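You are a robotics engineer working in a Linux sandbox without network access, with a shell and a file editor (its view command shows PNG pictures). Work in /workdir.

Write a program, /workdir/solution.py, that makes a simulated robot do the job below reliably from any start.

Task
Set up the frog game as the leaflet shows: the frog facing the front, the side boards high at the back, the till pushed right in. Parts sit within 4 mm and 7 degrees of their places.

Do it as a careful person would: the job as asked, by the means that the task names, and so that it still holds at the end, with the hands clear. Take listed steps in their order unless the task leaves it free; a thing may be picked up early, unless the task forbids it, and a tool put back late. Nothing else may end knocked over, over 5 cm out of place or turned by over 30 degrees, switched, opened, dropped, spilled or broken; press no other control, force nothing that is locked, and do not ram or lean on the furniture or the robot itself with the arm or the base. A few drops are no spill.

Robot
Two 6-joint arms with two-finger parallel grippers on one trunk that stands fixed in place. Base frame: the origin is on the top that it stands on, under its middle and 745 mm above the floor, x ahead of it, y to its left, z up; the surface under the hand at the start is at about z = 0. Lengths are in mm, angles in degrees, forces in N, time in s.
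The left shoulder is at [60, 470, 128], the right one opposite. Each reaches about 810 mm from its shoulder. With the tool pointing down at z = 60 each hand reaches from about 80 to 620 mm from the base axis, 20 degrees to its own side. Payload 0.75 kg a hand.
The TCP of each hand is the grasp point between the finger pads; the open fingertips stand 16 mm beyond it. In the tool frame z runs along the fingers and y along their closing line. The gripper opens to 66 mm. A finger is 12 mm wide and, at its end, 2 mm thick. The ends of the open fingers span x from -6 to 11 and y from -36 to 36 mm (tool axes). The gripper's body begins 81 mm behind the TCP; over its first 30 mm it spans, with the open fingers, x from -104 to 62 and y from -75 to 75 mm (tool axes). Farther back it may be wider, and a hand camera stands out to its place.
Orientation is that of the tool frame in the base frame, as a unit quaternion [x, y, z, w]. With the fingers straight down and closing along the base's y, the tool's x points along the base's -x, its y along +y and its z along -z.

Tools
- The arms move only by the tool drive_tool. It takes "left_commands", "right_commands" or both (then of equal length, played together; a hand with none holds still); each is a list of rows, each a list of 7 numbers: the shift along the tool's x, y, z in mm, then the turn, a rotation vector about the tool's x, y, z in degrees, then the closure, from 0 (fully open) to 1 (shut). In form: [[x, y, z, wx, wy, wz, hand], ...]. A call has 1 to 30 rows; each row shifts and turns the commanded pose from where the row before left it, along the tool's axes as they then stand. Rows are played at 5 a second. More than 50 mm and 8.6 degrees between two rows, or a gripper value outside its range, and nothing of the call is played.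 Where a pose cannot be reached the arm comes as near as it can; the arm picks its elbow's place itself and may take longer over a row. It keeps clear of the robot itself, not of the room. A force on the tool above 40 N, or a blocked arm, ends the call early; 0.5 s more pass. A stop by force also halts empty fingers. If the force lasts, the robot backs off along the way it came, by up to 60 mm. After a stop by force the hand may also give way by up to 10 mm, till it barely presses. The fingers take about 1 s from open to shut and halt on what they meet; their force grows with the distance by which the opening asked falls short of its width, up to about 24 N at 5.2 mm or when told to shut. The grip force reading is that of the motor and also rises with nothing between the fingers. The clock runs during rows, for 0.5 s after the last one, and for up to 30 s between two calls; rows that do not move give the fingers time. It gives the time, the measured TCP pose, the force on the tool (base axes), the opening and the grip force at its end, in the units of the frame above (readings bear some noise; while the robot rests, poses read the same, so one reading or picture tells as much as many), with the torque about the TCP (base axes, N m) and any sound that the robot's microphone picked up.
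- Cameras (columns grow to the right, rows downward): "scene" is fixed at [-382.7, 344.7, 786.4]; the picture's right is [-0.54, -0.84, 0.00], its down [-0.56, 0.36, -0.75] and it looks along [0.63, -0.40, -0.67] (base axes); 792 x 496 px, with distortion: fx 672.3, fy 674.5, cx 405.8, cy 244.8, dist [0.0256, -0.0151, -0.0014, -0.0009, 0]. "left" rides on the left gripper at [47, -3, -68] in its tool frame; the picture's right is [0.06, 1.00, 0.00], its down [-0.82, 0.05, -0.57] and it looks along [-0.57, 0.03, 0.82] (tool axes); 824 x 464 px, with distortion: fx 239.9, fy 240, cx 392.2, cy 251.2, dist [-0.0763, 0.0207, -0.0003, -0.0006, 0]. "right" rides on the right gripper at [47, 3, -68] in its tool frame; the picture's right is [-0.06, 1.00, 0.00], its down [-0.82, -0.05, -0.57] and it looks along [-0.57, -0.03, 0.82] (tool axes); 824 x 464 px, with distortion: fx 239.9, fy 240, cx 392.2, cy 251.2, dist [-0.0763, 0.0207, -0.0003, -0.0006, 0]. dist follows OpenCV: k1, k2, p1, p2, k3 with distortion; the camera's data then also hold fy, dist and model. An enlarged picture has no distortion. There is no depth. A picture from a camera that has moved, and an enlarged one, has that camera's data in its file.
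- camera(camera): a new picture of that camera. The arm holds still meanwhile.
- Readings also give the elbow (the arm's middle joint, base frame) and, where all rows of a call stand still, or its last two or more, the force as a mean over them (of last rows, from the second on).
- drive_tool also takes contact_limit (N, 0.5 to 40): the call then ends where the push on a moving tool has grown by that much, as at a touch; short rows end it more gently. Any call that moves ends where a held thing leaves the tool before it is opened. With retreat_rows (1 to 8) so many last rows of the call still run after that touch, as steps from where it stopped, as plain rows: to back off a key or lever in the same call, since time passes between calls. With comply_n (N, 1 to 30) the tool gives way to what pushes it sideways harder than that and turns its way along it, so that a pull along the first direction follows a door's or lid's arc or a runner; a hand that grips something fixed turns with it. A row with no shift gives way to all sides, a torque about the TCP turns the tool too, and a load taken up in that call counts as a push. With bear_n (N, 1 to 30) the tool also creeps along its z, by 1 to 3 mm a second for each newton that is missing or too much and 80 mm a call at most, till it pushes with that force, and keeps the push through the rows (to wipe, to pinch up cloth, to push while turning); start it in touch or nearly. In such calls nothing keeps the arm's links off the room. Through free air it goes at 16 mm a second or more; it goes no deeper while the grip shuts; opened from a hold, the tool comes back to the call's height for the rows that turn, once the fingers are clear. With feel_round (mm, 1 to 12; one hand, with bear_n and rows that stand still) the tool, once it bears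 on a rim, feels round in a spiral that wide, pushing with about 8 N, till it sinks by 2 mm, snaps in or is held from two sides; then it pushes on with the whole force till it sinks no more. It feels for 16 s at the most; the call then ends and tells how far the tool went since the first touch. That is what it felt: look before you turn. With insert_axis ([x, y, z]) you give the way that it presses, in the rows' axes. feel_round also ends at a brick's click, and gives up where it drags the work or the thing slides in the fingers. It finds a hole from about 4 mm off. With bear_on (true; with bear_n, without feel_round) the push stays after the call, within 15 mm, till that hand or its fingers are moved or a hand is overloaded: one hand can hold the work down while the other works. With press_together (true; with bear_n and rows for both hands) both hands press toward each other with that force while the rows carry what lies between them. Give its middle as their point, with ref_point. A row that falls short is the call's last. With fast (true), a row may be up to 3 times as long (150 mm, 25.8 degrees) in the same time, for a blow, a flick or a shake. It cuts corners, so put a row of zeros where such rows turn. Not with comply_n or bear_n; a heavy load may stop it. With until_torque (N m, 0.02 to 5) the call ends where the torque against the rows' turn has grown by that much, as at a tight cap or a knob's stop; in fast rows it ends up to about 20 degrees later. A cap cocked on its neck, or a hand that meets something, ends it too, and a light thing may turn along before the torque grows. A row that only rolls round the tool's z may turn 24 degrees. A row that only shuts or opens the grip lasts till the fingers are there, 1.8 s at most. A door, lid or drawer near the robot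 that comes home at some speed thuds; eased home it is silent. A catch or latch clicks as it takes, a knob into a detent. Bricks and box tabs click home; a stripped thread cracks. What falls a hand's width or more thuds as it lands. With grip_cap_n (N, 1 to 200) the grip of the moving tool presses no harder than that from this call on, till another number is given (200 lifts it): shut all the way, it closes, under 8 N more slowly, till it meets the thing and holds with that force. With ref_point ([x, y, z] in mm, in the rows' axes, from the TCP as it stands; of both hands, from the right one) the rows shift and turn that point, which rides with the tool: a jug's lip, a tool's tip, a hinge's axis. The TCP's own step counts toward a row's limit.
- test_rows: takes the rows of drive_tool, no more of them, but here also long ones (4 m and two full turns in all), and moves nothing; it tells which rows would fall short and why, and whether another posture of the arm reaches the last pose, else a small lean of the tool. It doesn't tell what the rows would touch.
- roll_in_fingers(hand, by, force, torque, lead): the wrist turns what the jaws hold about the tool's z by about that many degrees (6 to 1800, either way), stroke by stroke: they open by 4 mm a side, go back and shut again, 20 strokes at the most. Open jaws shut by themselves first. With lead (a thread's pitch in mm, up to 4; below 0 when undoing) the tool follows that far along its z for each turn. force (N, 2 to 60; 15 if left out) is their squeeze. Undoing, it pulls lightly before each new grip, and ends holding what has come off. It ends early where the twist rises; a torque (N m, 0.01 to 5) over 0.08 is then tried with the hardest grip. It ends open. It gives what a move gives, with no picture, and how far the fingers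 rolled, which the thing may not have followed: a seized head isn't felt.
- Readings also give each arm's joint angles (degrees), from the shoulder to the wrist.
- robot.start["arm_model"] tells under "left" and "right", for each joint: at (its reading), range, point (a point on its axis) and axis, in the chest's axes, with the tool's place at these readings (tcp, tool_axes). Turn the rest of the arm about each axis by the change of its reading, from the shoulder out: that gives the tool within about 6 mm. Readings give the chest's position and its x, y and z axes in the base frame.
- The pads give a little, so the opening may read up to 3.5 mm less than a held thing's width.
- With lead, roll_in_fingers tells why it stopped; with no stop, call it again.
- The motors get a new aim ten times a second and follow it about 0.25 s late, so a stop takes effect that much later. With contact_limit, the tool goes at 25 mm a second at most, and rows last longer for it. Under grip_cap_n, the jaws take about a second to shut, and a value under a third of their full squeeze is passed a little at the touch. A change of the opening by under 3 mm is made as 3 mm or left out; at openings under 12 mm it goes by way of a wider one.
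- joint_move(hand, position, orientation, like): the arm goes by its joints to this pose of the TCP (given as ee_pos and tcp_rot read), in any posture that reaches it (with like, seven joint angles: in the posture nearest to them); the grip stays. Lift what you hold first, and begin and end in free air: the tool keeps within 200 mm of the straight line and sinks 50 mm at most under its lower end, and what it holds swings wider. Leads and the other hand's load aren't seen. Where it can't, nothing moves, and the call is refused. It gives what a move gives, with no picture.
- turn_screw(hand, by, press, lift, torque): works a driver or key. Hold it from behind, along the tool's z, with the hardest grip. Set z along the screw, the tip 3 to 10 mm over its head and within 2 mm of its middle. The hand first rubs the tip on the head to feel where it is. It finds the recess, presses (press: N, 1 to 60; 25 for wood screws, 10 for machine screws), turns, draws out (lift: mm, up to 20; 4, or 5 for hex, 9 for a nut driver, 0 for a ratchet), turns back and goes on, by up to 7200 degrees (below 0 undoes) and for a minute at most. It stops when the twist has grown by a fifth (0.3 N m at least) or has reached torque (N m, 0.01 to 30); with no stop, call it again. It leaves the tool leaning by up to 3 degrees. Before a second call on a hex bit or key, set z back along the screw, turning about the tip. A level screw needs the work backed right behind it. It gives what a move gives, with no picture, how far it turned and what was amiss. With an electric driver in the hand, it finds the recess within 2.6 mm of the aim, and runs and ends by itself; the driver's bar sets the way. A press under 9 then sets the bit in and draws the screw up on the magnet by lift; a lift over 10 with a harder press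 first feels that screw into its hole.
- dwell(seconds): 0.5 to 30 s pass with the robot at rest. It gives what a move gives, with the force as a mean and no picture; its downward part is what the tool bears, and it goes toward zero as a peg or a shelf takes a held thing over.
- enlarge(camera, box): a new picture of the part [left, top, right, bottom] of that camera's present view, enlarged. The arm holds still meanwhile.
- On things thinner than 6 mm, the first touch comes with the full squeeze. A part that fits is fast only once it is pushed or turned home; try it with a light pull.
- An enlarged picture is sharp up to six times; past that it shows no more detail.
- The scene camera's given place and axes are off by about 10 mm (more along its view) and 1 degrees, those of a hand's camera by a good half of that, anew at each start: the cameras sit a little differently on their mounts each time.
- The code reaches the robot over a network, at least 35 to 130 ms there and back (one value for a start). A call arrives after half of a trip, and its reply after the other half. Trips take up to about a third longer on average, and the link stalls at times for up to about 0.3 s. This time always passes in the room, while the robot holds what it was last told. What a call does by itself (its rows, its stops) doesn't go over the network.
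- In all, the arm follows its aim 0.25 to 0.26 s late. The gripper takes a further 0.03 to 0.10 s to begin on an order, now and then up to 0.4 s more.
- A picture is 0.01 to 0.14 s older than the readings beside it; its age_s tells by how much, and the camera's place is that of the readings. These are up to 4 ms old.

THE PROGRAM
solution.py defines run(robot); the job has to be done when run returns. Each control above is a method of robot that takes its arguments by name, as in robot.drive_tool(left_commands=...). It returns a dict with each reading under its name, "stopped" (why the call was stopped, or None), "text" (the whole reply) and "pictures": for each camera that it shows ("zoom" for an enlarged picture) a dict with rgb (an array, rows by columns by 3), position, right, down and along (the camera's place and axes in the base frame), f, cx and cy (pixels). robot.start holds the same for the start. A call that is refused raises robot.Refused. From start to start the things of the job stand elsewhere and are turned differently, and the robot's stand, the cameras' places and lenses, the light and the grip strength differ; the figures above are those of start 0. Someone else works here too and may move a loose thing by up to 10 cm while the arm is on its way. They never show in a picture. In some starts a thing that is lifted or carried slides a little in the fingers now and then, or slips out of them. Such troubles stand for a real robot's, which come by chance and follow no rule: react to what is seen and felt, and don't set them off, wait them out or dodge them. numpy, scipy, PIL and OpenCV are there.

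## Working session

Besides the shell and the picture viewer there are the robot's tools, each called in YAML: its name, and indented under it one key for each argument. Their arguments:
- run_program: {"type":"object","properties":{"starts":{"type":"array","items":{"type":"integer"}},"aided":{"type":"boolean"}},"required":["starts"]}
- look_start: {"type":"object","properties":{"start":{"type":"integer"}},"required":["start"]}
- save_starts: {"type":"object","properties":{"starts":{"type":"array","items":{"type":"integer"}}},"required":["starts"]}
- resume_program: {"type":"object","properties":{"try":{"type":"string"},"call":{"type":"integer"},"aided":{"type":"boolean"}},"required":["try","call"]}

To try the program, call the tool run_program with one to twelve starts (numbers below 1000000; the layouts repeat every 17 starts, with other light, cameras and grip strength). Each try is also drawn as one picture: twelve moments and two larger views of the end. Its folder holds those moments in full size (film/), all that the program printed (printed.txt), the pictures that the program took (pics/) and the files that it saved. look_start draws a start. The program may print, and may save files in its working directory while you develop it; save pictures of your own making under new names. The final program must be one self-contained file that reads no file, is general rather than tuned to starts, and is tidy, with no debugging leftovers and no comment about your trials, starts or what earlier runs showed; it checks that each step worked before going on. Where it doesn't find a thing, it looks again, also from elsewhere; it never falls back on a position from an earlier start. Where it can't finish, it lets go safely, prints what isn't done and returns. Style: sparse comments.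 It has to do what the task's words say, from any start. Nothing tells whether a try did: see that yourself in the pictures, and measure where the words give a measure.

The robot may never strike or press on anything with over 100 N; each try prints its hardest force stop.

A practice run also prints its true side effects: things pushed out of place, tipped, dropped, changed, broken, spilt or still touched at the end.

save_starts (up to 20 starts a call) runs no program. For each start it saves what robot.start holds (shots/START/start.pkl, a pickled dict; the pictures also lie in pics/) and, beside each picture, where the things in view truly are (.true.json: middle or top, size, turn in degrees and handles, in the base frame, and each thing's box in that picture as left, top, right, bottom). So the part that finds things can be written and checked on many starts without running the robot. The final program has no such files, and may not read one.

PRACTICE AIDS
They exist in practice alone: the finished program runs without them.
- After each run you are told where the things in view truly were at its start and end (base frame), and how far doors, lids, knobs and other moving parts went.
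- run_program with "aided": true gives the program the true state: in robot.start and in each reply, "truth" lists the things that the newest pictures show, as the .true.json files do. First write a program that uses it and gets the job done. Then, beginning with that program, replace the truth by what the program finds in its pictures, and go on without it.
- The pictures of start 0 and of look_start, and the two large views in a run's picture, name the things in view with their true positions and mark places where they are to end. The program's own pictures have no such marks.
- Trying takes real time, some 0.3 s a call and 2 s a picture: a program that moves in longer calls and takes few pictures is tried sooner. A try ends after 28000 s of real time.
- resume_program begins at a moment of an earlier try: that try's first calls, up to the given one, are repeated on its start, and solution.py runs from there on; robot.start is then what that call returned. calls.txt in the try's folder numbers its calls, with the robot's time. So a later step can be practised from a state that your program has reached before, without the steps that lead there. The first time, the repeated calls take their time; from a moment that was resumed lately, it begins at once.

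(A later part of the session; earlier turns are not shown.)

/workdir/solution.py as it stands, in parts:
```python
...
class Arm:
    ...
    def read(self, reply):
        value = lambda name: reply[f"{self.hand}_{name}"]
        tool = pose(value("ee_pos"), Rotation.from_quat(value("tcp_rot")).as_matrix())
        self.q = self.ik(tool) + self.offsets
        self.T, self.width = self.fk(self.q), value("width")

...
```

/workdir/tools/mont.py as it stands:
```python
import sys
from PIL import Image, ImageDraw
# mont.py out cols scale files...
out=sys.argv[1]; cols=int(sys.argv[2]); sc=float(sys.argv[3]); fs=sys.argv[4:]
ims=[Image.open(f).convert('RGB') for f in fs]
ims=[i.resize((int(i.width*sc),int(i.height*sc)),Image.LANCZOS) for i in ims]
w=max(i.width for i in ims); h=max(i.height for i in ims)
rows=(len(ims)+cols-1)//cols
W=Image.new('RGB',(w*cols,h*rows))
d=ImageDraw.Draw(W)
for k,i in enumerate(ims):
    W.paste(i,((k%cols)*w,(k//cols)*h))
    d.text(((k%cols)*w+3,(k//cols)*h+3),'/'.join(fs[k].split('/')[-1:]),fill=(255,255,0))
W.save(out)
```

```bash
cd /workdir && wc -l src/* && cat src/$(ls src | tail -1) | head -420
```

```text
   90 src/a_base.py
  119 src/b_solid.py
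  139 src/c_models.py
  299 src/d_vision.py
  246 src/e_arm.py
  144 src/f_calibrate.py
  123 src/g_parts.py
  328 src/h_table.py
  456 src/i_game.py
 1944 total
# ---------------------------------------------------------------- handling the parts

class Hands(Table):
    """Picks parts up, passes them on, and puts them in their seats."""

    def taking_cost(self, arm, part, grasp, things):
        tool = part.T @ grasp.T
        cost = grasp.cost + arm.strain([tool, above(tool, 70)]) if tool[2, 2] < -0.2 else np.inf
        if cost < np.inf:
            hand = arm.hand_points(grasp.opening)
            tips = hand[:, 2] > 0
            cost += crowding(things + [(TABLE, np.eye(4))], apply(tool, hand[~tips]))
            cost += crowding(things, apply(tool, hand[tips]), 7)
        return cost

    def seating(self, arm, part, tool, opening):
        """The cost of seating the part with the tool at this pose in its frame, and the better seat."""
        hand, things, options = arm.hand_points(opening), self.obstacles(part), []
        for seat in part.seats:
            first, last = (self.cabinet @ seat @ part.way[k] @ tool for k in (0, -1))
            cost = arm.strain([shift(z=30) @ first, first, last])
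            if cost < np.inf:
                P = np.vstack([apply(T, hand[hand[:, 2] < 0]) for T in (first, last)])
                cost += crowding(things, P) if room(things, P) > 1 and MAST.distance(P) > 10 else np.inf
            options.append((cost, seat))
        return min(options, key=lambda o: o[0])

    def choose(self, part, arms, things, direct=True, indirect=True):
        """The best arm and grasp: one that leads straight to the seat, or else one for moving the part."""
        options = []
        for arm in arms:
            for grasp in part.grasps if direct else ():
                cost = self.taking_cost(arm, part, grasp, things) + 40 * (arm.hand != part.hand)
                if cost < np.inf:
                    options.append((cost + self.seating(arm, part, grasp.T, grasp.opening)[0], arm, grasp))
            for grasp in part.passing if indirect else ():
                askew = 0 if part in self.boards else 180 - tilt_of(grasp.T)
                options.append((self.taking_cost(arm, part, grasp, things) + 110 + 0.6 * askew, arm, grasp))
        cost, arm, grasp = min(options, key=lambda o: o[0], default=(np.inf, None, None))
        if cost == np.inf:
            raise Trouble(f"there is no grasp for the {part.name}")
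        log("plan", part.name, cost, arm.hand, grasp.T[:3, 3], to_vec(inv(turn(y=180)) @ grasp.T)[3:], grasp.width)
        return arm, grasp

    def close_on(self, arm, part, grasp):
        arm.grasp, hold = grasp, inv(arm.T) @ part.T
        arm.grip(0)
        log("grasp off", to_vec(hold @ grasp.T), "width", arm.width)
        if not arm.holds():
            part.lost = not self.other(arm).held
            raise Trouble(f"the {part.name} was not gripped")
        arm.held, arm.hold = part, grasp.squared(hold)
        part.racked, part.views = False, []

    def let_go(self, arm):
        part, arm.held = arm.held, None
        part.T = arm.T @ arm.hold
        arm.grip(min(arm.grasp.opening, arm.grasp.width + 12))
        arm.rise(40)
        arm.bias = np.zeros(6)

    def pick(self, part, direct=True):
        """Lifts the part and returns the arm that has it."""
        grasp = None
        try:
            for _ in range(4):
                before = part.T
                arm, grasp = self.choose(part, self.arms, self.obstacles(part), direct)
                self.park(self.other(arm))
                arm.opening = grasp.opening
                self.travel(arm, above(part.T @ grasp.T, 65))
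                self.refit(arm, part)
                if norm(to_vec(inv(before) @ part.T)) < 8:
                    break
            arm.approach(above(part.T @ part.aside @ grasp.T, 35))
            self.refit(arm, part)
            arm.go(part.T @ grasp.T, 8)
            self.close_on(arm, part, grasp)
        except Trouble:
            part.doubted = True
            for other in set(part.grasps + part.passing) if grasp else ():
                other.cost += 25 * np.exp(-(norm(to_vec(inv(grasp.T) @ other.T)) / 20) ** 2)
            raise
        arm.rise(50)
        return arm

    def set_down(self, arm, things=()):
        """Puts the held part on a free patch of the table, as nearly upright as may be; a board as nearly flat."""
        part, things, body = arm.held, self.obstacles() + list(things), arm.body()
        now, hand = arm.T @ arm.hold, arm.hand_points(arm.grasp.opening)
        T = turn(x=90) if part in self.boards else np.eye(4)
        axis = unit(np.cross((T @ inv(arm.hold))[:3, 2], (0, 0, -1)))
        for tilt in range(0, 180, 3):
            tool = part.model.grounded(turn(*tilt * axis) @ T) @ inv(arm.hold)
            if apply(tool, hand[hand[:, 2] < 0])[:, 2].min() > 6 and tool[2, 2] < -0.6:
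                break
        options = []
        for x, y, yaw in product(range(200, 440, 30), range(190, 460, 30), range(-180, 180, 45)):
            goal = flat(x, y * arm.side, yaw_of(now) + yaw) @ tool
            options.append((0.1 * norm(goal[:2, 3] - now[:2, 3]) + 0.2 * abs(yaw), goal))
        goal = cheapest(options, lambda G: arm.strain([G, shift(z=70) @ G]),
                        lambda G: crowding(things, apply(G, body), 40))
        if goal is None:
            raise Trouble(f"there is no room for the {part.name}")
        log("set down", part.name, tilt, goal[:3, 3])
        self.travel(arm, shift(z=45) @ goal)
        arm.go(shift(z=-2) @ goal, 8)
        self.let_go(arm)
        part.T, part.lost = flat(*(goal @ arm.hold)[:2, 3], yaw_of(goal @ arm.hold)) @ part.rest, tilt > 0

    def hand_over(self, giver):
        """Passes a board to the other hand, clear of the table's things, and returns that arm."""
        part, taker, things = giver.held, self.other(giver), self.obstacles()
        direct = taker.hand == part.hand
        in_hand = [(model, inv(giver.T @ giver.hold) @ T) for model, T in giver.things()[:3]]
        choice = [g for g in (part.grasps if direct else part.passing) if g.width < 10
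                  and (not direct or self.seating(taker, part, g.T, g.opening)[0] < np.inf)]
        grasp = min(choice, key=lambda g: g.cost + crowding(in_hand, apply(g.T, taker.hand_points(g.opening)), 25))
        holds = ((giver, inv(giver.hold), giver.body()), (taker, grasp.T, taker.hand_points(grasp.opening)))
        options = [(0.1 * z + 0.03 * abs(y) + 0.03 * abs(abs(yaw) - 90) + 0.7 * abs(roll),
                    flat(x, y, yaw, z) @ turn(x=roll))
                   for x, y, z, yaw, roll in product((170, 210, 250, 290), (-40, 0, 40), (135, 160, 185, 210),
                                                     range(-170, 180, 20), range(-45, 46, 15))]
        T = cheapest(options, lambda T: sum(a.strain([T @ G, above(T @ G, 70)]) for a, G, _ in holds),
                     lambda T: sum(crowding(things, apply(T @ G, P), 35) for _, G, P in holds))
        if T is None:
            raise Trouble(f"the hands cannot meet to pass the {part.name}")
        log("meeting", T[:3, 3], yaw_of(T), tilt_of(T))
        at_meeting = giver.things(giver.solve(T @ inv(giver.hold)))
        self.watch(taker, part.model, T, T[:3, 1], things + at_meeting + giver.things(), apply(T, (0, 0, 30)))
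        self.travel(giver, T @ inv(giver.hold))
        self.sight([giver, taker], part)
        giver.go(T @ inv(giver.hold), 15)
        self.sight([giver, taker], part)
        _, grasp = self.choose(part, [taker], things + giver.things()[:3], direct, not direct)
        taker.opening = grasp.opening
        self.travel(taker, above(part.T @ grasp.T, 60))
        taker.approach(above(part.T @ grasp.T, 35))
        taker.go(part.T @ grasp.T, 8)
        self.close_on(taker, part, grasp)
        self.let_go(giver)
        self.park(giver)
        return taker

    def off_course(self, part, step=np.eye(4)):
        """How far the part's keys are from where this step of its way wants them, in the seat's axes."""
        return apply(inv(self.cabinet @ part.seat) @ part.T, part.keys) - apply(step, part.keys)

    def sits(self, part, slack=0.0):
        misses = [apply(inv(self.cabinet) @ part.T, part.keys) - apply(seat, part.keys) for seat in part.seats]
        log("sits", part.name, min(misses, key=lambda m: norm(m).max()).ravel())
        return norm(np.array(misses)).max(1).min() < part.play + slack

    def follow(self, arms, part, step, slack, via):
        """Takes the held part to a step of its way, with a second push if it lags. Tells whether it got there."""
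        x, _, z = apply(step, part.keys[1]) - part.keys[1]
        arm, pressing, push = arms[0], (max(x, 0), 0, min(z, 0)), np.zeros(3)
        for T in via:
            arm.go(self.cabinet @ part.seat @ T @ inv(arm.hold), 5)
        for allowed in (slack - 1, slack):
            arm.go(self.cabinet @ part.seat @ shift(*push) @ step @ inv(arm.hold), 5)
            self.sight(arms, part)
            lags = self.off_course(part, step) + pressing
            log("step", lags.ravel(), arm.force)
            lag = max(np.maximum(lags, (-np.inf, -np.inf, 0)), key=norm)
            if not allowed < norm(lag) < 7.8:
                break
            push = -np.clip(lag, -3, 3)
        return norm(lag) < slack

    def insert(self, arms, part, aside):
        """Lines the held part up and takes it along its way. Where it doesn't get in, it comes back out."""
        arm, done = arms[0], False
        first, *steps = [shift(*aside) @ step for step in part.way]
        for _ in range(3):
            arm.approach(self.cabinet @ part.seat @ first @ inv(arm.hold), apply(arm.hold, part.keys), 1.0)
            self.sight(arms, part)
            miss = self.off_course(part, first)
            log("lined up", miss.ravel(), aside)
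            if norm(miss[:, :2]).max() < 1.3 and np.abs(miss[:, 2]).max() < 3:
                break
        outside = arm.fk(arm.aim)
        try:
            done = all(self.follow(arms, part, step, 6.5 if step is steps[-1] else 4.4,
                                   part.feeling if step is steps[-2] else ()) for step in steps)
        finally:
            if not done and arm.holds():
                arm.go(outside, 8)
        return done

    def place(self, arm, part):
        arms, T = [arm, self.other(arm)], self.cabinet @ part.seat @ part.way[0]
        tool, path = T @ inv(arm.hold), None
        things = [t for G in (tool, shift(z=30) @ tool, self.cabinet @ part.seat @ part.way[-1] @ inv(arm.hold))
                  for t in arm.things(arm.reach(G))]
        target = apply(T, (part.keys.mean(0) + part.model.skin.mean(0)) / 2)

        def watch():
            self.watch(arms[1], part.model, T, tool[:3, 1], self.obstacles() + things + arm.things(), target)

        if abs(arm.T[1, 3]) > 150:
            watch()
            path = self.route(arm, arm.reach(shift(z=30) @ tool))
        if path:
            arm.play(path)
        else:
            self.park(arms[1])
            self.travel(arm, shift(z=30) @ tool)
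            watch()
        self.sight(arms, part)
        if not any(self.insert(arms, part, aside) for aside in ((0, 0), (0, 0), (0, -1), (0, 1), (-1, 0))):
            raise Trouble(f"the {part.name} does not go in")
        self.let_go(arm)
        if part is self.till:
            self.push_home(arms)
        else:
            self.sight(arms, part)

    def in_bay(self):
        if self.till.lost:
            return False
        miss = self.off_course(self.till)
        return miss[:, 1].min() > -76 and np.abs(miss[:, [0, 2]]).max() < 12

    def push_home(self, arms):
        """Pushes at the till's front with the shut fingers till it meets the cabinet."""
        arm, till = arms[0], self.till
        arm.opening, seat, options = 0, self.cabinet @ till.seat, []
        hand, things = arm.hand_points(0), self.obstacles(till) + arms[1].things()
        for yaw, lean in product((0, 90, 180, -90), range(-20, 21, 10)):
            tool = down(26, 0, 20, yaw, lean) @ shift(-3, 0, -16)
            P = apply(tool, hand)
            tool = shift(y=-8 - P[P[:, 2] < 42, 1].max()) @ tool
            ends = [seat @ shift(y=y) @ tool for y in (self.off_course(till)[:, 1].min() - 14, 0)]
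            cost = arm.strain([shift(z=z) @ G for G in ends for z in (0, 60)])
            options.append((cost + crowding(things, np.vstack([apply(G, hand) for G in ends]), 25), tool))
        tool = min(options, key=lambda o: o[0])[1]
        at = lambda y, z=0: self.cabinet @ till.seat @ shift(0, y, z) @ tool
        for beyond in (3, 6, 10):
            out = self.off_course(till)[:, 1].min() - 12
            arm.opening = 0
            self.travel(arm, at(out, 50))
            arm.go(at(out), 10)
            arm.go(at(beyond), 4)
            short = (inv(self.cabinet) @ (arm.T - at(0)))[1, 3]
            log("pushed", to_vec(inv(at(0)) @ arm.T), arm.force, short)
            arm.go(at(min(short, 0) - 15), 8)
            arm.rise(50)
            till.T = self.cabinet @ till.seat @ shift(y=min(short, 0))
            arm.grip(40)
            self.sight(arms, till)
            if self.off_course(till)[:, 1].min() > -1.5:
                return


# ---------------------------------------------------------------- the job

POST, PIVOT = np.array([131.1, -84.5, TOP + 22]), np.array([-54.0, 35.0])
UP = np.array([0, 0, 1])


class Game(Hands):
    def turned(self, angle):
        """The cabinet as it stands after a pull at its front right post has turned it by the angle."""
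        return self.cabinet @ shift(*PIVOT) @ turn(z=angle) @ shift(*-PIVOT)

    def watch_cabinet(self, arm, things):
        self.watch(arm, CABINET, self.cabinet, UP, self.obstacles() + things, apply(self.cabinet, TOP * UP))

    def turn_cabinet(self, wanted):
        """Turns the cabinet by its front right post till wanted(), the angle still to go, is used up."""
        arm, options = self.right, []
        for grasp in grasps(CABINET, shift(*POST), 10, ALONG, 15, 32, leans=range(-30, 31, 10)):
            ends = [T @ grasp.T for T in (self.cabinet, self.turned(wanted()))]
            cost = grasp.cost + arm.strain([shift(z=z) @ G for G in ends for z in (0, 70)])
            options.append((cost + crowding(self.obstacles(), apply(ends[0], HAND), 25), grasp))
        grasp = arm.grasp = min(options, key=lambda o: o[0])[1]
        self.park(self.left)
        arm.opening = grasp.opening
        self.travel(arm, shift(z=70) @ self.cabinet @ grasp.T)
        pulling = [t for angle in (0, wanted()) for t in arm.things(arm.reach(self.turned(angle) @ grasp.T))]
        self.watch_cabinet(self.left, pulling + arm.things())
        self.sight(self.arms)
        arm.approach(shift(z=40) @ self.cabinet @ grasp.T)
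        arm.go(self.cabinet @ grasp.T, 8)
        arm.grip(0)
        log("post", arm.width, wanted())
        if not arm.holds():
            raise Trouble("the cabinet's post was not gripped")
        lever = POST[:2] - PIVOT
        for _ in range(14):
            angle = np.clip(wanted(), -7, 7)
            if abs(angle) < 1:
                break
            goal, before = self.turned(angle) @ grasp.T, arm.T[:3, 3]
            goal[:3, 3] += arm.fk(arm.aim)[:3, 3] - (self.cabinet @ grasp.T)[:3, 3]
            arm.go(goal, 6)
            dx, dy, _ = (arm.T[:3, 3] - before) @ self.cabinet[:3, :3]
            self.move_cabinet(self.turned(np.degrees((lever[0] * dy - lever[1] * dx) / (lever @ lever))))
            self.sight(self.arms, loose=3)
            log("turned", angle, self.cabinet[:2, 3], yaw_of(self.cabinet), arm.force, arm.T[:3, 3] - arm.fk(arm.aim)[:3, 3])
        arm.go(arm.T, 6)
        arm.grip(grasp.opening)
        arm.rise(70)
        self.sight(self.arms, loose=3)

    def clear_lane(self):
        """The robot's own mast may stand where the till has to start from; then the cabinet is turned away."""
        till = self.till
        lane = np.vstack([apply(till.seat @ step, TILL.skin) for step in till.way])

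        def wanted(gap=12):
            return next((a for a in range(45) if MAST.distance(apply(self.turned(a), lane)) > gap), 45)

        if wanted(8) > 0:
            swept = [(CABINET, self.turned(a)) for a in np.linspace(0, wanted() + 3, 5)]
            if room(swept, apply(till.T, TILL.skin)) < 30:
                self.set_down(self.pick(till, direct=False), swept)
            self.turn_cabinet(wanted)

    def turn_back(self):
        """Brings the cabinet back near to where it stood, as far as the mast lets it. This shakes the till loose."""
        knob, start = apply(self.till.seat, TILL.skin), self.stood

        def wanted(distance=36, angle=20):
            near = lambda T: norm(T[:2, 3] - start[:2, 3]) < distance and abs(yaw_of(inv(start) @ T)) < angle
            stop = lambda T: near(T) or MAST.distance(apply(T, knob)) < 8
            return next((a for a in range(0, -45, -1) if stop(self.turned(a))), 0)

        if wanted(43, 25) < 0:
            try:
                self.turn_cabinet(wanted)
            finally:
                self.till.seated = False

    def fit_in(self, part):
        """Takes the part one stage on, from wherever it is."""
        arm = next((a for a in self.arms if a.held), None)
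        if arm is None:
            if part.lost or part.doubted:
                self.find(part)
                part.seated = self.sits(part)
            if part is self.till and self.in_bay():
                self.park(self.left)
                self.watch(self.left, TILL, part.T, UP, self.obstacles() + self.right.things(), part.T[:3, 3])
                self.push_home(self.arms)
                part.seated = self.sits(part)
                return
            if part.seated:
                return
            if part is self.till:
                self.clear_lane()
            arm = self.pick(part)
        cost, part.seat = self.seating(arm, part, inv(arm.hold), arm.grasp.opening)
        if cost < np.inf and arm.grasp in part.grasps:
            self.place(arm, part)
            part.seated = self.sits(part)
            part.lost = not (part.seated or part is self.till)
        elif part in self.boards and part.passing:
            self.hand_over(arm)
        else:
            self.set_down(arm)

    def recover(self):
        """Takes stock after a trouble and gets the hands clear. Small parts are put down for a new grasp."""
        for arm in self.arms:
            arm.read(arm.robot.dwell(seconds=1))
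            if arm.held and not arm.holds():
                part, arm.held = arm.held, None
                part.T = arm.T @ arm.hold
                part.lost = not (part is self.till and self.in_bay())
        for arm in self.arms:
            close = arm.opening == 0 or room(self.things(), apply(arm.T, arm.body())) < 40
            if not arm.held:
                arm.grip(min(arm.width + 14, OPEN))
            if close:
                with suppress(Trouble):
                    arm.rise(70)
        for arm in self.arms:
            if not arm.held:
                self.park(arm)
        if self.astray:
            self.find_cabinet_again()
        for arm in self.arms:
            if arm.held and arm.held not in self.boards:
                self.set_down(arm)

    def attempt(self, step, *args):
        """Runs a step, and recovers if it fails. Tells whether it went without trouble."""
        for action in [lambda: step(*args)] + [self.recover] * 3:
            try:
                action()
                return action != self.recover
            except (Trouble, ValueError, cv2.error, self.left.robot.Refused) as trouble:
                print(str(trouble)[:150])
                log("" if isinstance(trouble, Trouble) else __import__("traceback").format_exc())
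                log("TROUBLE" + "2" * (action == self.recover), trouble)
        return False

    def inspect(self):
        """Looks at the game from both sides and notes which parts have left their places."""
        for arm in self.arms:
            self.park(arm)
        for arm in self.arms:
            self.watch_cabinet(arm, self.other(arm).things())
        for part in self.parts:
            if part.seated and part is not self.till:
                try:
                    self.sight(self.arms, part)
                    part.lost = not self.sits(part, 2.5)
                except Trouble:
                    part.lost = True
                part.seated = not part.lost

    def free_hands(self):
        for arm in self.arms:
            if arm.held:
                self.set_down(arm)

    def get_bearings(self):
```

```bash
cd /workdir && sed -n 1385,1412p solution.py; for s in 840 839; do echo; awk '$4=="camera"||$4=="enlarge"{n++} {print $1,$2,$4}' runs/040_start$s/calls.txt | awk '$2>740 && $3=="camera"{printf "%s@%s ",$1,$2}'; echo; ls runs/040_start$s/pics | grep png | tail -60 | tr '\n' ' '; done; cat runs/040_start840/pics/560_right.json | head -c 600
python tools/mont.py /tmp/m840.png 4 0.39 $(ls runs/040_start840/pics/*.png | tail -40 | head -16)
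```

```text
    def find_cabinet_again(self):
        for _ in range(3):
            views = self.views_of(self.cabinet[:2, 3], [(MAST, np.eye(4))])
            T = spot(views, CABINET, [np.eye(4)], yaw_of(self.cabinet) + np.arange(-60, 61, 10), lambda T: True)
            if T is not None:
                self.astray, self.stood = False, level(T) @ inv(self.cabinet) @ self.stood
                return self.move_cabinet(level(T))
        self.astray = False

    def refit(self, arm, part):
        """Measures a lying part anew from where the arm stands."""
        view = self.look(arm, self.things(but=part))
        for earlier in part.views:
            earlier.chain[0].sigma = 3 * view.chain[0].sigma
        sigma = ANYHOW if part.views else ON_TABLE
        met, T = measure(part.views + [view], part.model, part.T, sigma, (14, 8, 4, 3, 2), 300)
        if part.views:
            met = min(met, measure([view], part.model, T, ON_TABLE, (2,))[0] + 0.1)
        # Of a bridge on its side, and of a glossy board in the rack, little shows but the upper rim.
        if met < (0.28 if part.in_slot(T) or part.model is BRIDGE and tilt_of(T) > 30 else 0.45):
            part.lost = True
            raise Trouble(f"the {part.name} is not where it was")
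        part.note(arm.T @ inv(view.chain[0].T) @ T, part.views and part.views[-3:] + [view])

    def sight(self, arms, part=None, loose=1):
        """Measures the cabinet, and a part on it or in the first arm's hand, as that arm's readings have them."""
        arm, views = arms[0], [a.look() for a in arms]

478@740.2 480@741.4 485@749.3 487@750.5 493@761.9 504@783.2 509@795.3 513@804.8 516@808.4 525@825.3 527@826.5 533@838.6 535@839.8 538@843.7 540@844.8 543@848.1 545@849.3 548@853.4 550@854.6 553@859.1 555@860.3 567@889.4 569@890.6 583@920.0 585@921.1 597@951.0 599@952.1 601@953.5 603@954.7 605@956.1 607@957.2 609@958.6 611@959.8 613@961.2 615@962.4 617@963.8 619@964.9 621@966.3 623@967.5 
453_left.png 462_left.png 464_right.png 469_left.png 471_right.png 474_left.png 476_right.png 479_left.png 481_right.png 487_left.png 489_right.png 492_left.png 494_right.png 498_left.png 500_right.png 509_right.png 511_left.png 517_right.png 519_left.png 522_right.png 524_left.png 528_right.png 530_left.png 535_right.png 537_left.png 543_right.png 555_right.png 560_right.png 564_right.png 567_right.png 577_right.png 579_left.png 585_right.png 587_left.png 590_right.png 592_left.png 595_right.png 597_left.png 600_right.png 602_left.png 605_right.png 607_left.png 620_right.png 622_left.png 637_right.png 639_left.png 651_right.png 653_left.png 655_right.png 657_left.png 659_right.png 661_left.png 663_right.png 665_left.png 667_right.png 669_left.png 671_right.png 673_left.png 675_right.png 677_left.png 
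472@746.4 474@747.5 477@751.5 479@752.7 482@756.4 484@757.5 487@760.5 489@761.6 495@771.8 497@772.9 500@777.4 502@778.6 506@784.4 508@785.5 514@794.2 517@797.8 526@814.3 528@815.5 533@824.9 535@826.0 538@829.7 540@830.8 543@833.9 545@835.0 551@843.2 553@844.3 556@848.4 558@849.5 562@855.1 564@856.3 570@864.0 573@867.5 583@884.5 587@891.5 594@910.4 596@911.5 602@923.6 604@924.8 607@928.4 609@929.5 612@934.0 614@935.1 617@938.8 619@939.9 624@947.1 626@948.2 633@963.4 637@969.9 646@988.3 648@989.4 651@993.6 653@994.7 656@998.6 658@999.7 661@1002.9 663@1004.1 666@1008.3 668@1009.4 671@1013.9 673@1015.0 685@1045.7 687@1046.8 698@1072.4 700@1073.5 702@1074.9 704@1076.0 706@1077.3 708@1078.5 710@1079.8 712@1081.0 714@1082.4 716@1083.5 718@1084.9 720@1086.0 722@1087.3 724@1088.4 
577_left.png 579_right.png 584_left.png 586_right.png 589_left.png 591_right.png 594_left.png 596_right.png 603_left.png 605_right.png 608_left.png 610_right.png 614_left.png 616_right.png 622_right.png 625_right.png 636_right.png 640_right.png 647_right.png 649_left.png 655_right.png 657_left.png 660_right.png 662_left.png 666_right.png 668_left.png 671_right.png 673_left.png 678_right.png 680_left.png 687_right.png 691_right.png 701_right.png 703_left.png 706_right.png 708_left.png 711_right.png 713_left.png 716_right.png 718_left.png 721_right.png 723_left.png 726_right.png 728_left.png 741_right.png 743_left.png 754_right.png 756_left.png 758_right.png 760_left.png 762_right.png 764_left.png 766_right.png 768_left.png 770_right.png 772_left.png 774_right.png 776_left.png 778_right.png 780_left.png {"position": [13.0, -263.5, 310.5], "right": [0.257, 0.9664, 0.0056], "down": [0.7261, -0.197, 0.6587], "along": [0.6377, -0.1652, -0.7524], "f": 239.9, "cx": 392.2, "cy": 251.2, "fy": 240.0, "dist": [-0.0763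, 0.0207, -0.0003, -0.0006, 0], "model": "radial", "age_s": 0.034}
```

View /tmp/m840.png

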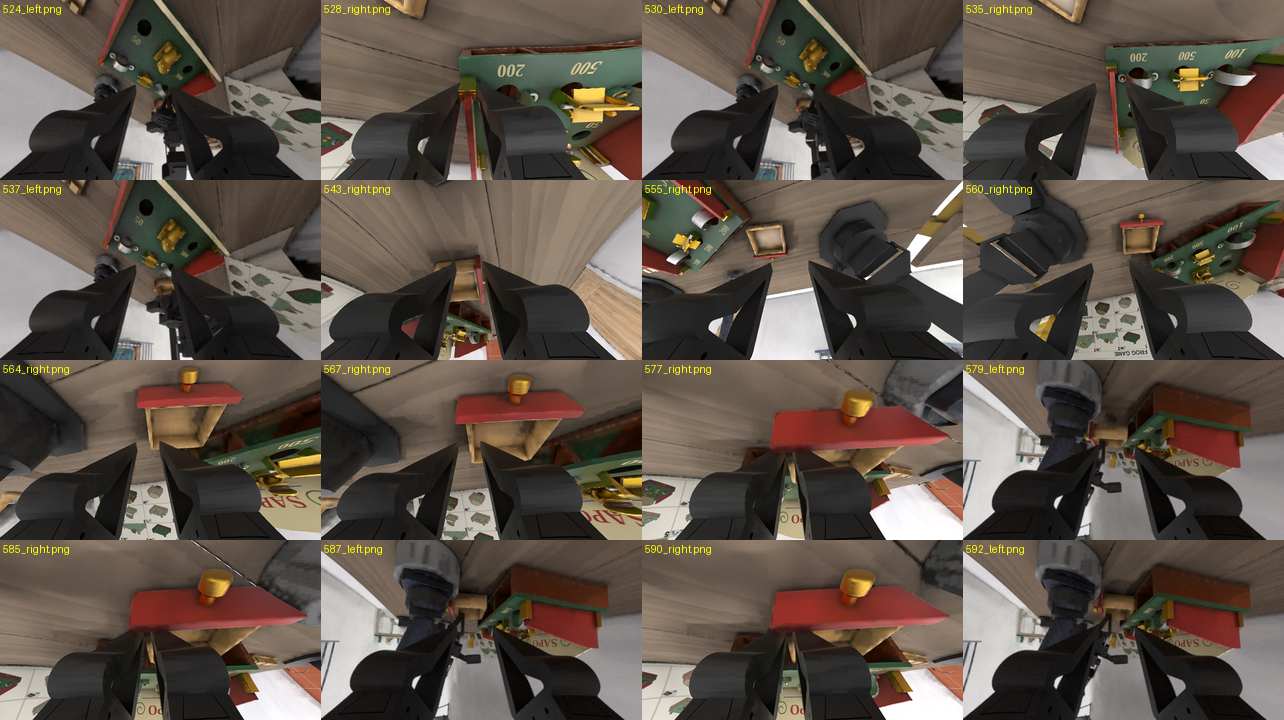

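```bash
cd /workdir && python tools/mont.py /tmp/f840.png 4 0.5 runs/040_start840/film/*.png; python tools/mont.py /tmp/m839.png 4 0.39 $(ls runs/040_start839/pics/*.png | tail -48 | head -12); ls runs/040_start844/pics | grep png | sed -n 20,70p | tr '\n' ' '; python -c "
from PIL import Image; print(Image.open('/tmp/f840.png').size)"
```

```text
084_left.png 089_left.png 096_left.png 102_right.png 107_right.png 112_right.png 119_left.png 126_right.png 129_right.png 155_right.png 159_right.png 164_right.png 167_right.png 177_right.png 179_left.png 183_right.png 185_left.png 188_right.png 190_left.png 193_right.png 195_left.png 200_right.png 202_left.png 208_right.png 219_right.png 224_right.png 228_right.png 231_right.png 241_right.png 244_left.png 249_right.png 251_left.png 254_right.png 256_left.png 259_right.png 262_left.png 265_right.png 267_left.png 271_right.png 273_left.png 280_right.png 284_right.png 295_right.png 297_left.png 303_right.png 305_left.png 311_right.png 313_left.png 316_right.png 318_left.png 321_right.png (1280, 600)
```

View /tmp/f840.png

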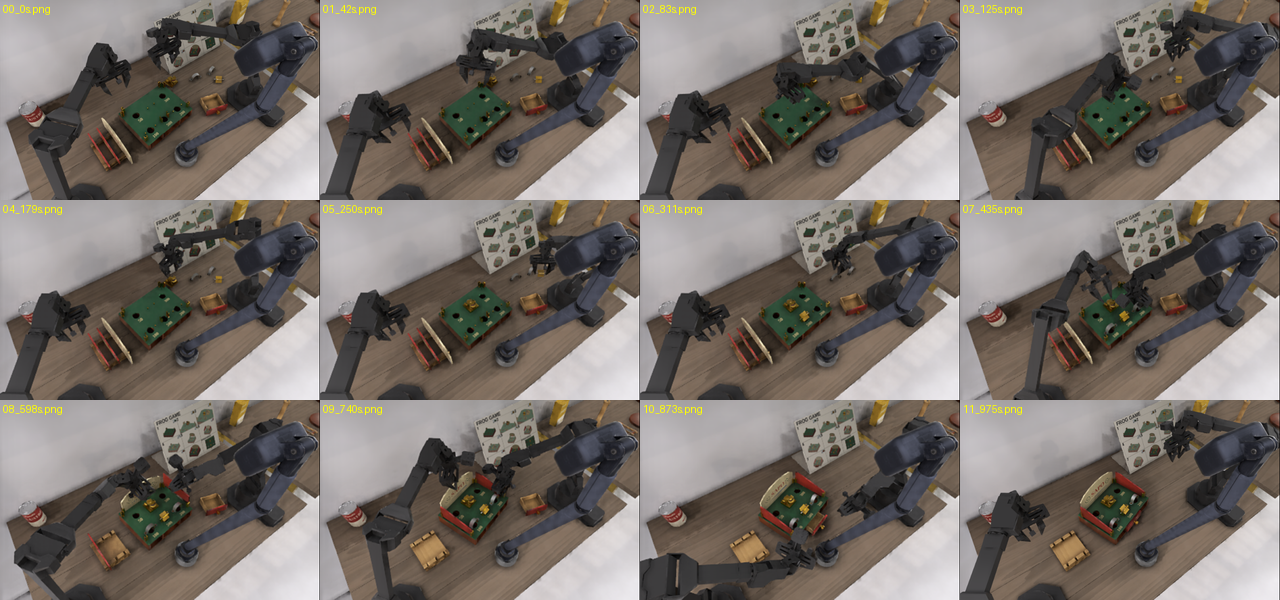

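View /tmp/m839.png

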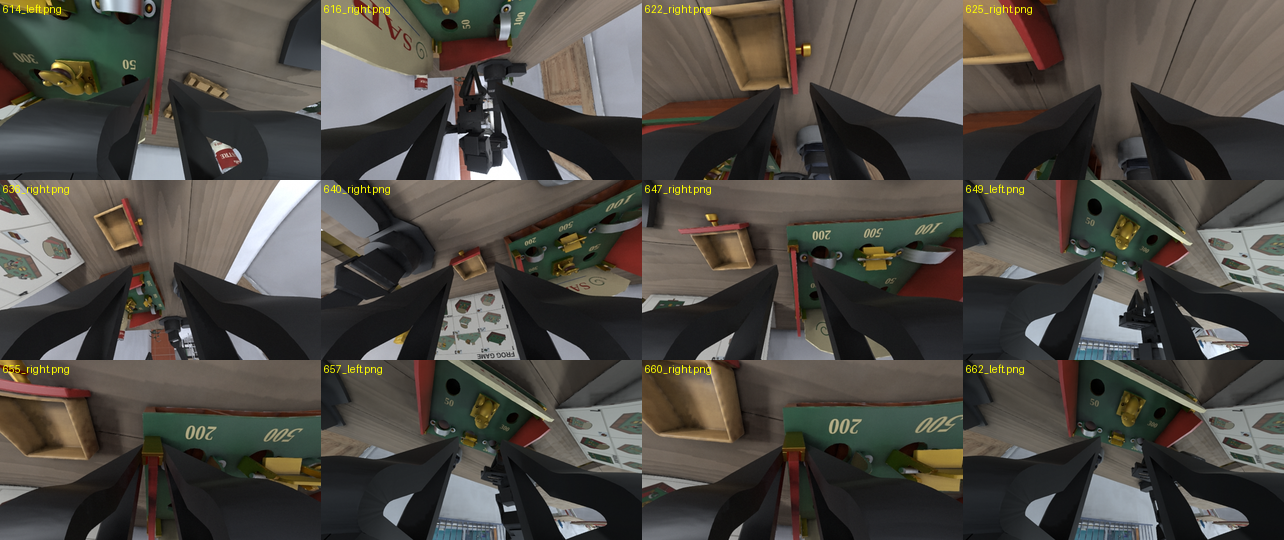

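```bash
cd /workdir && p=runs/040_start844/pics; python tools/mont.py /tmp/m844.png 4 0.39 $p/200_right.png $p/208_right.png $p/219_right.png $p/224_right.png $p/228_right.png $p/231_right.png $p/241_right.png $p/249_right.png $p/265_right.png $p/271_right.png $p/280_right.png $p/284_right.png; ls $p | grep png | sed -n 70,100p | tr '\n' ' '; cmp solution.py runs/040_start844/solution.py && echo same; grep -n "open(\|import \|truth\|log(\|__import__" solution.py | head -20; grep -n "#" solution.py | grep -iv "^[0-9]*:# ---" | head -40; sed -n '/def get_bearings/,$p' solution.py
```

```text
321_right.png 323_left.png 328_right.png 330_left.png 338_right.png 341_right.png 353_right.png 355_left.png 360_right.png 362_left.png 365_right.png 367_left.png 370_right.png 372_left.png 375_right.png 377_left.png 381_right.png 383_left.png 390_left.png 393_left.png 403_left.png 405_right.png 412_left.png 414_right.png 417_left.png 419_right.png 422_left.png 424_right.png 427_left.png 429_right.png 436_left.png same
6:from contextlib import suppress
7:from itertools import product
9:import cv2
10:import numpy as np
11:from scipy.sparse.csgraph import dijkstra
12:from scipy.spatial import ConvexHull
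13:from scipy.spatial.transform import Rotation
224:    R, G, B = np.moveaxis(np.log(rgb + 8), -1, 0)
211:# The cabinet's frame: origin on the table under its middle, x to its right, y to its back.
840:        # Every joint moves on the way down, so friction always holds it back by the same amount.
1290:    # ------------------------------------------------------------ looking
1404:        # Of a bridge on its side, and of a glossy board in the rack, little shows but the upper rim.
    def get_bearings(self):
        self.cabinet = self.stood = calibrate(self.arms)

    def see_to(self, part):
        failures = 0
        for _ in range(10):
            if not part.seated and failures < 5:
                failures += not self.attempt(self.fit_in, part)
        any(self.attempt(self.free_hands) for _ in range(3))

    def assemble(self):
        if not any(self.attempt(self.get_bearings) for _ in range(3)):
            return
        self.attempt(self.survey, self.parts[:4] + [self.till])
        self.attempt(self.find_rack)
        for _ in range(3):
            for part in self.parts:
                self.see_to(part)
            any(self.attempt(self.turn_back) for _ in range(2))
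            if self.in_bay():
                self.see_to(self.till)
            self.attempt(self.inspect)
            if all(part.seated for part in self.parts):
                break


def run(robot):
    game = Game(robot)
    game.assemble()
    for arm in game.arms:
        game.attempt(game.park, arm)
    missing = [part.name for part in game.parts if not part.seated]
    print("Not in place: " + ", ".join(missing) if missing else "The frog game is set up.")
```

View /tmp/m844.png

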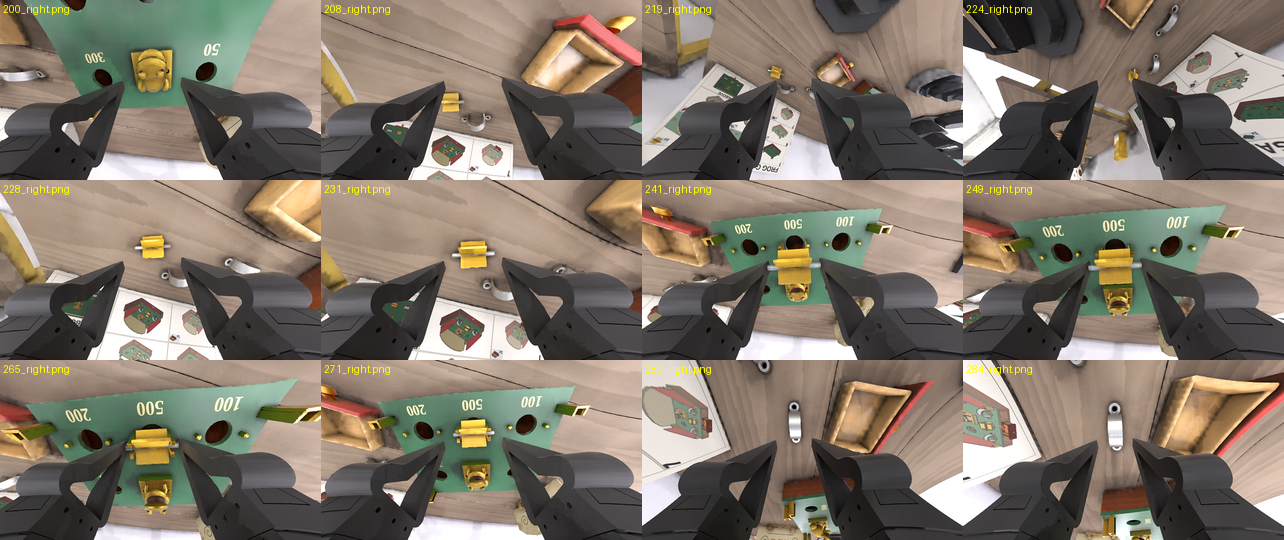

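```bash
cd /workdir && p=runs/040_start844/pics; python tools/mont.py /tmp/m844.png 3 0.5 $p/126_right.png $p/129_right.png $p/155_right.png $p/159_right.png $p/164_right.png $p/177_right.png; python -c "import ast;ast.parse(open('solution.py').read());print('ok')"; cmp solution.py dev/bak/final3.py && echo final
```

```text
ok
final
```

View /tmp/m844.png

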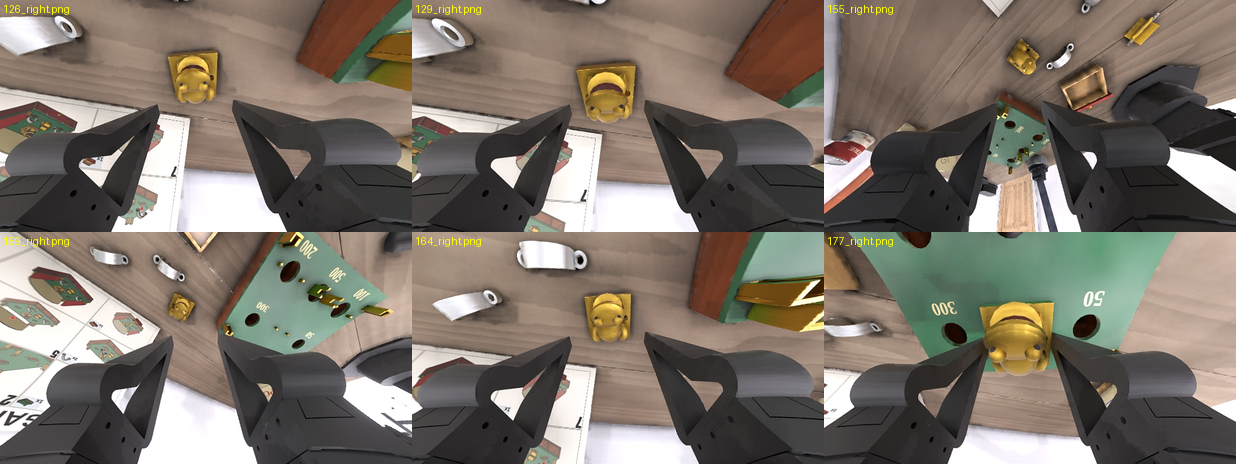

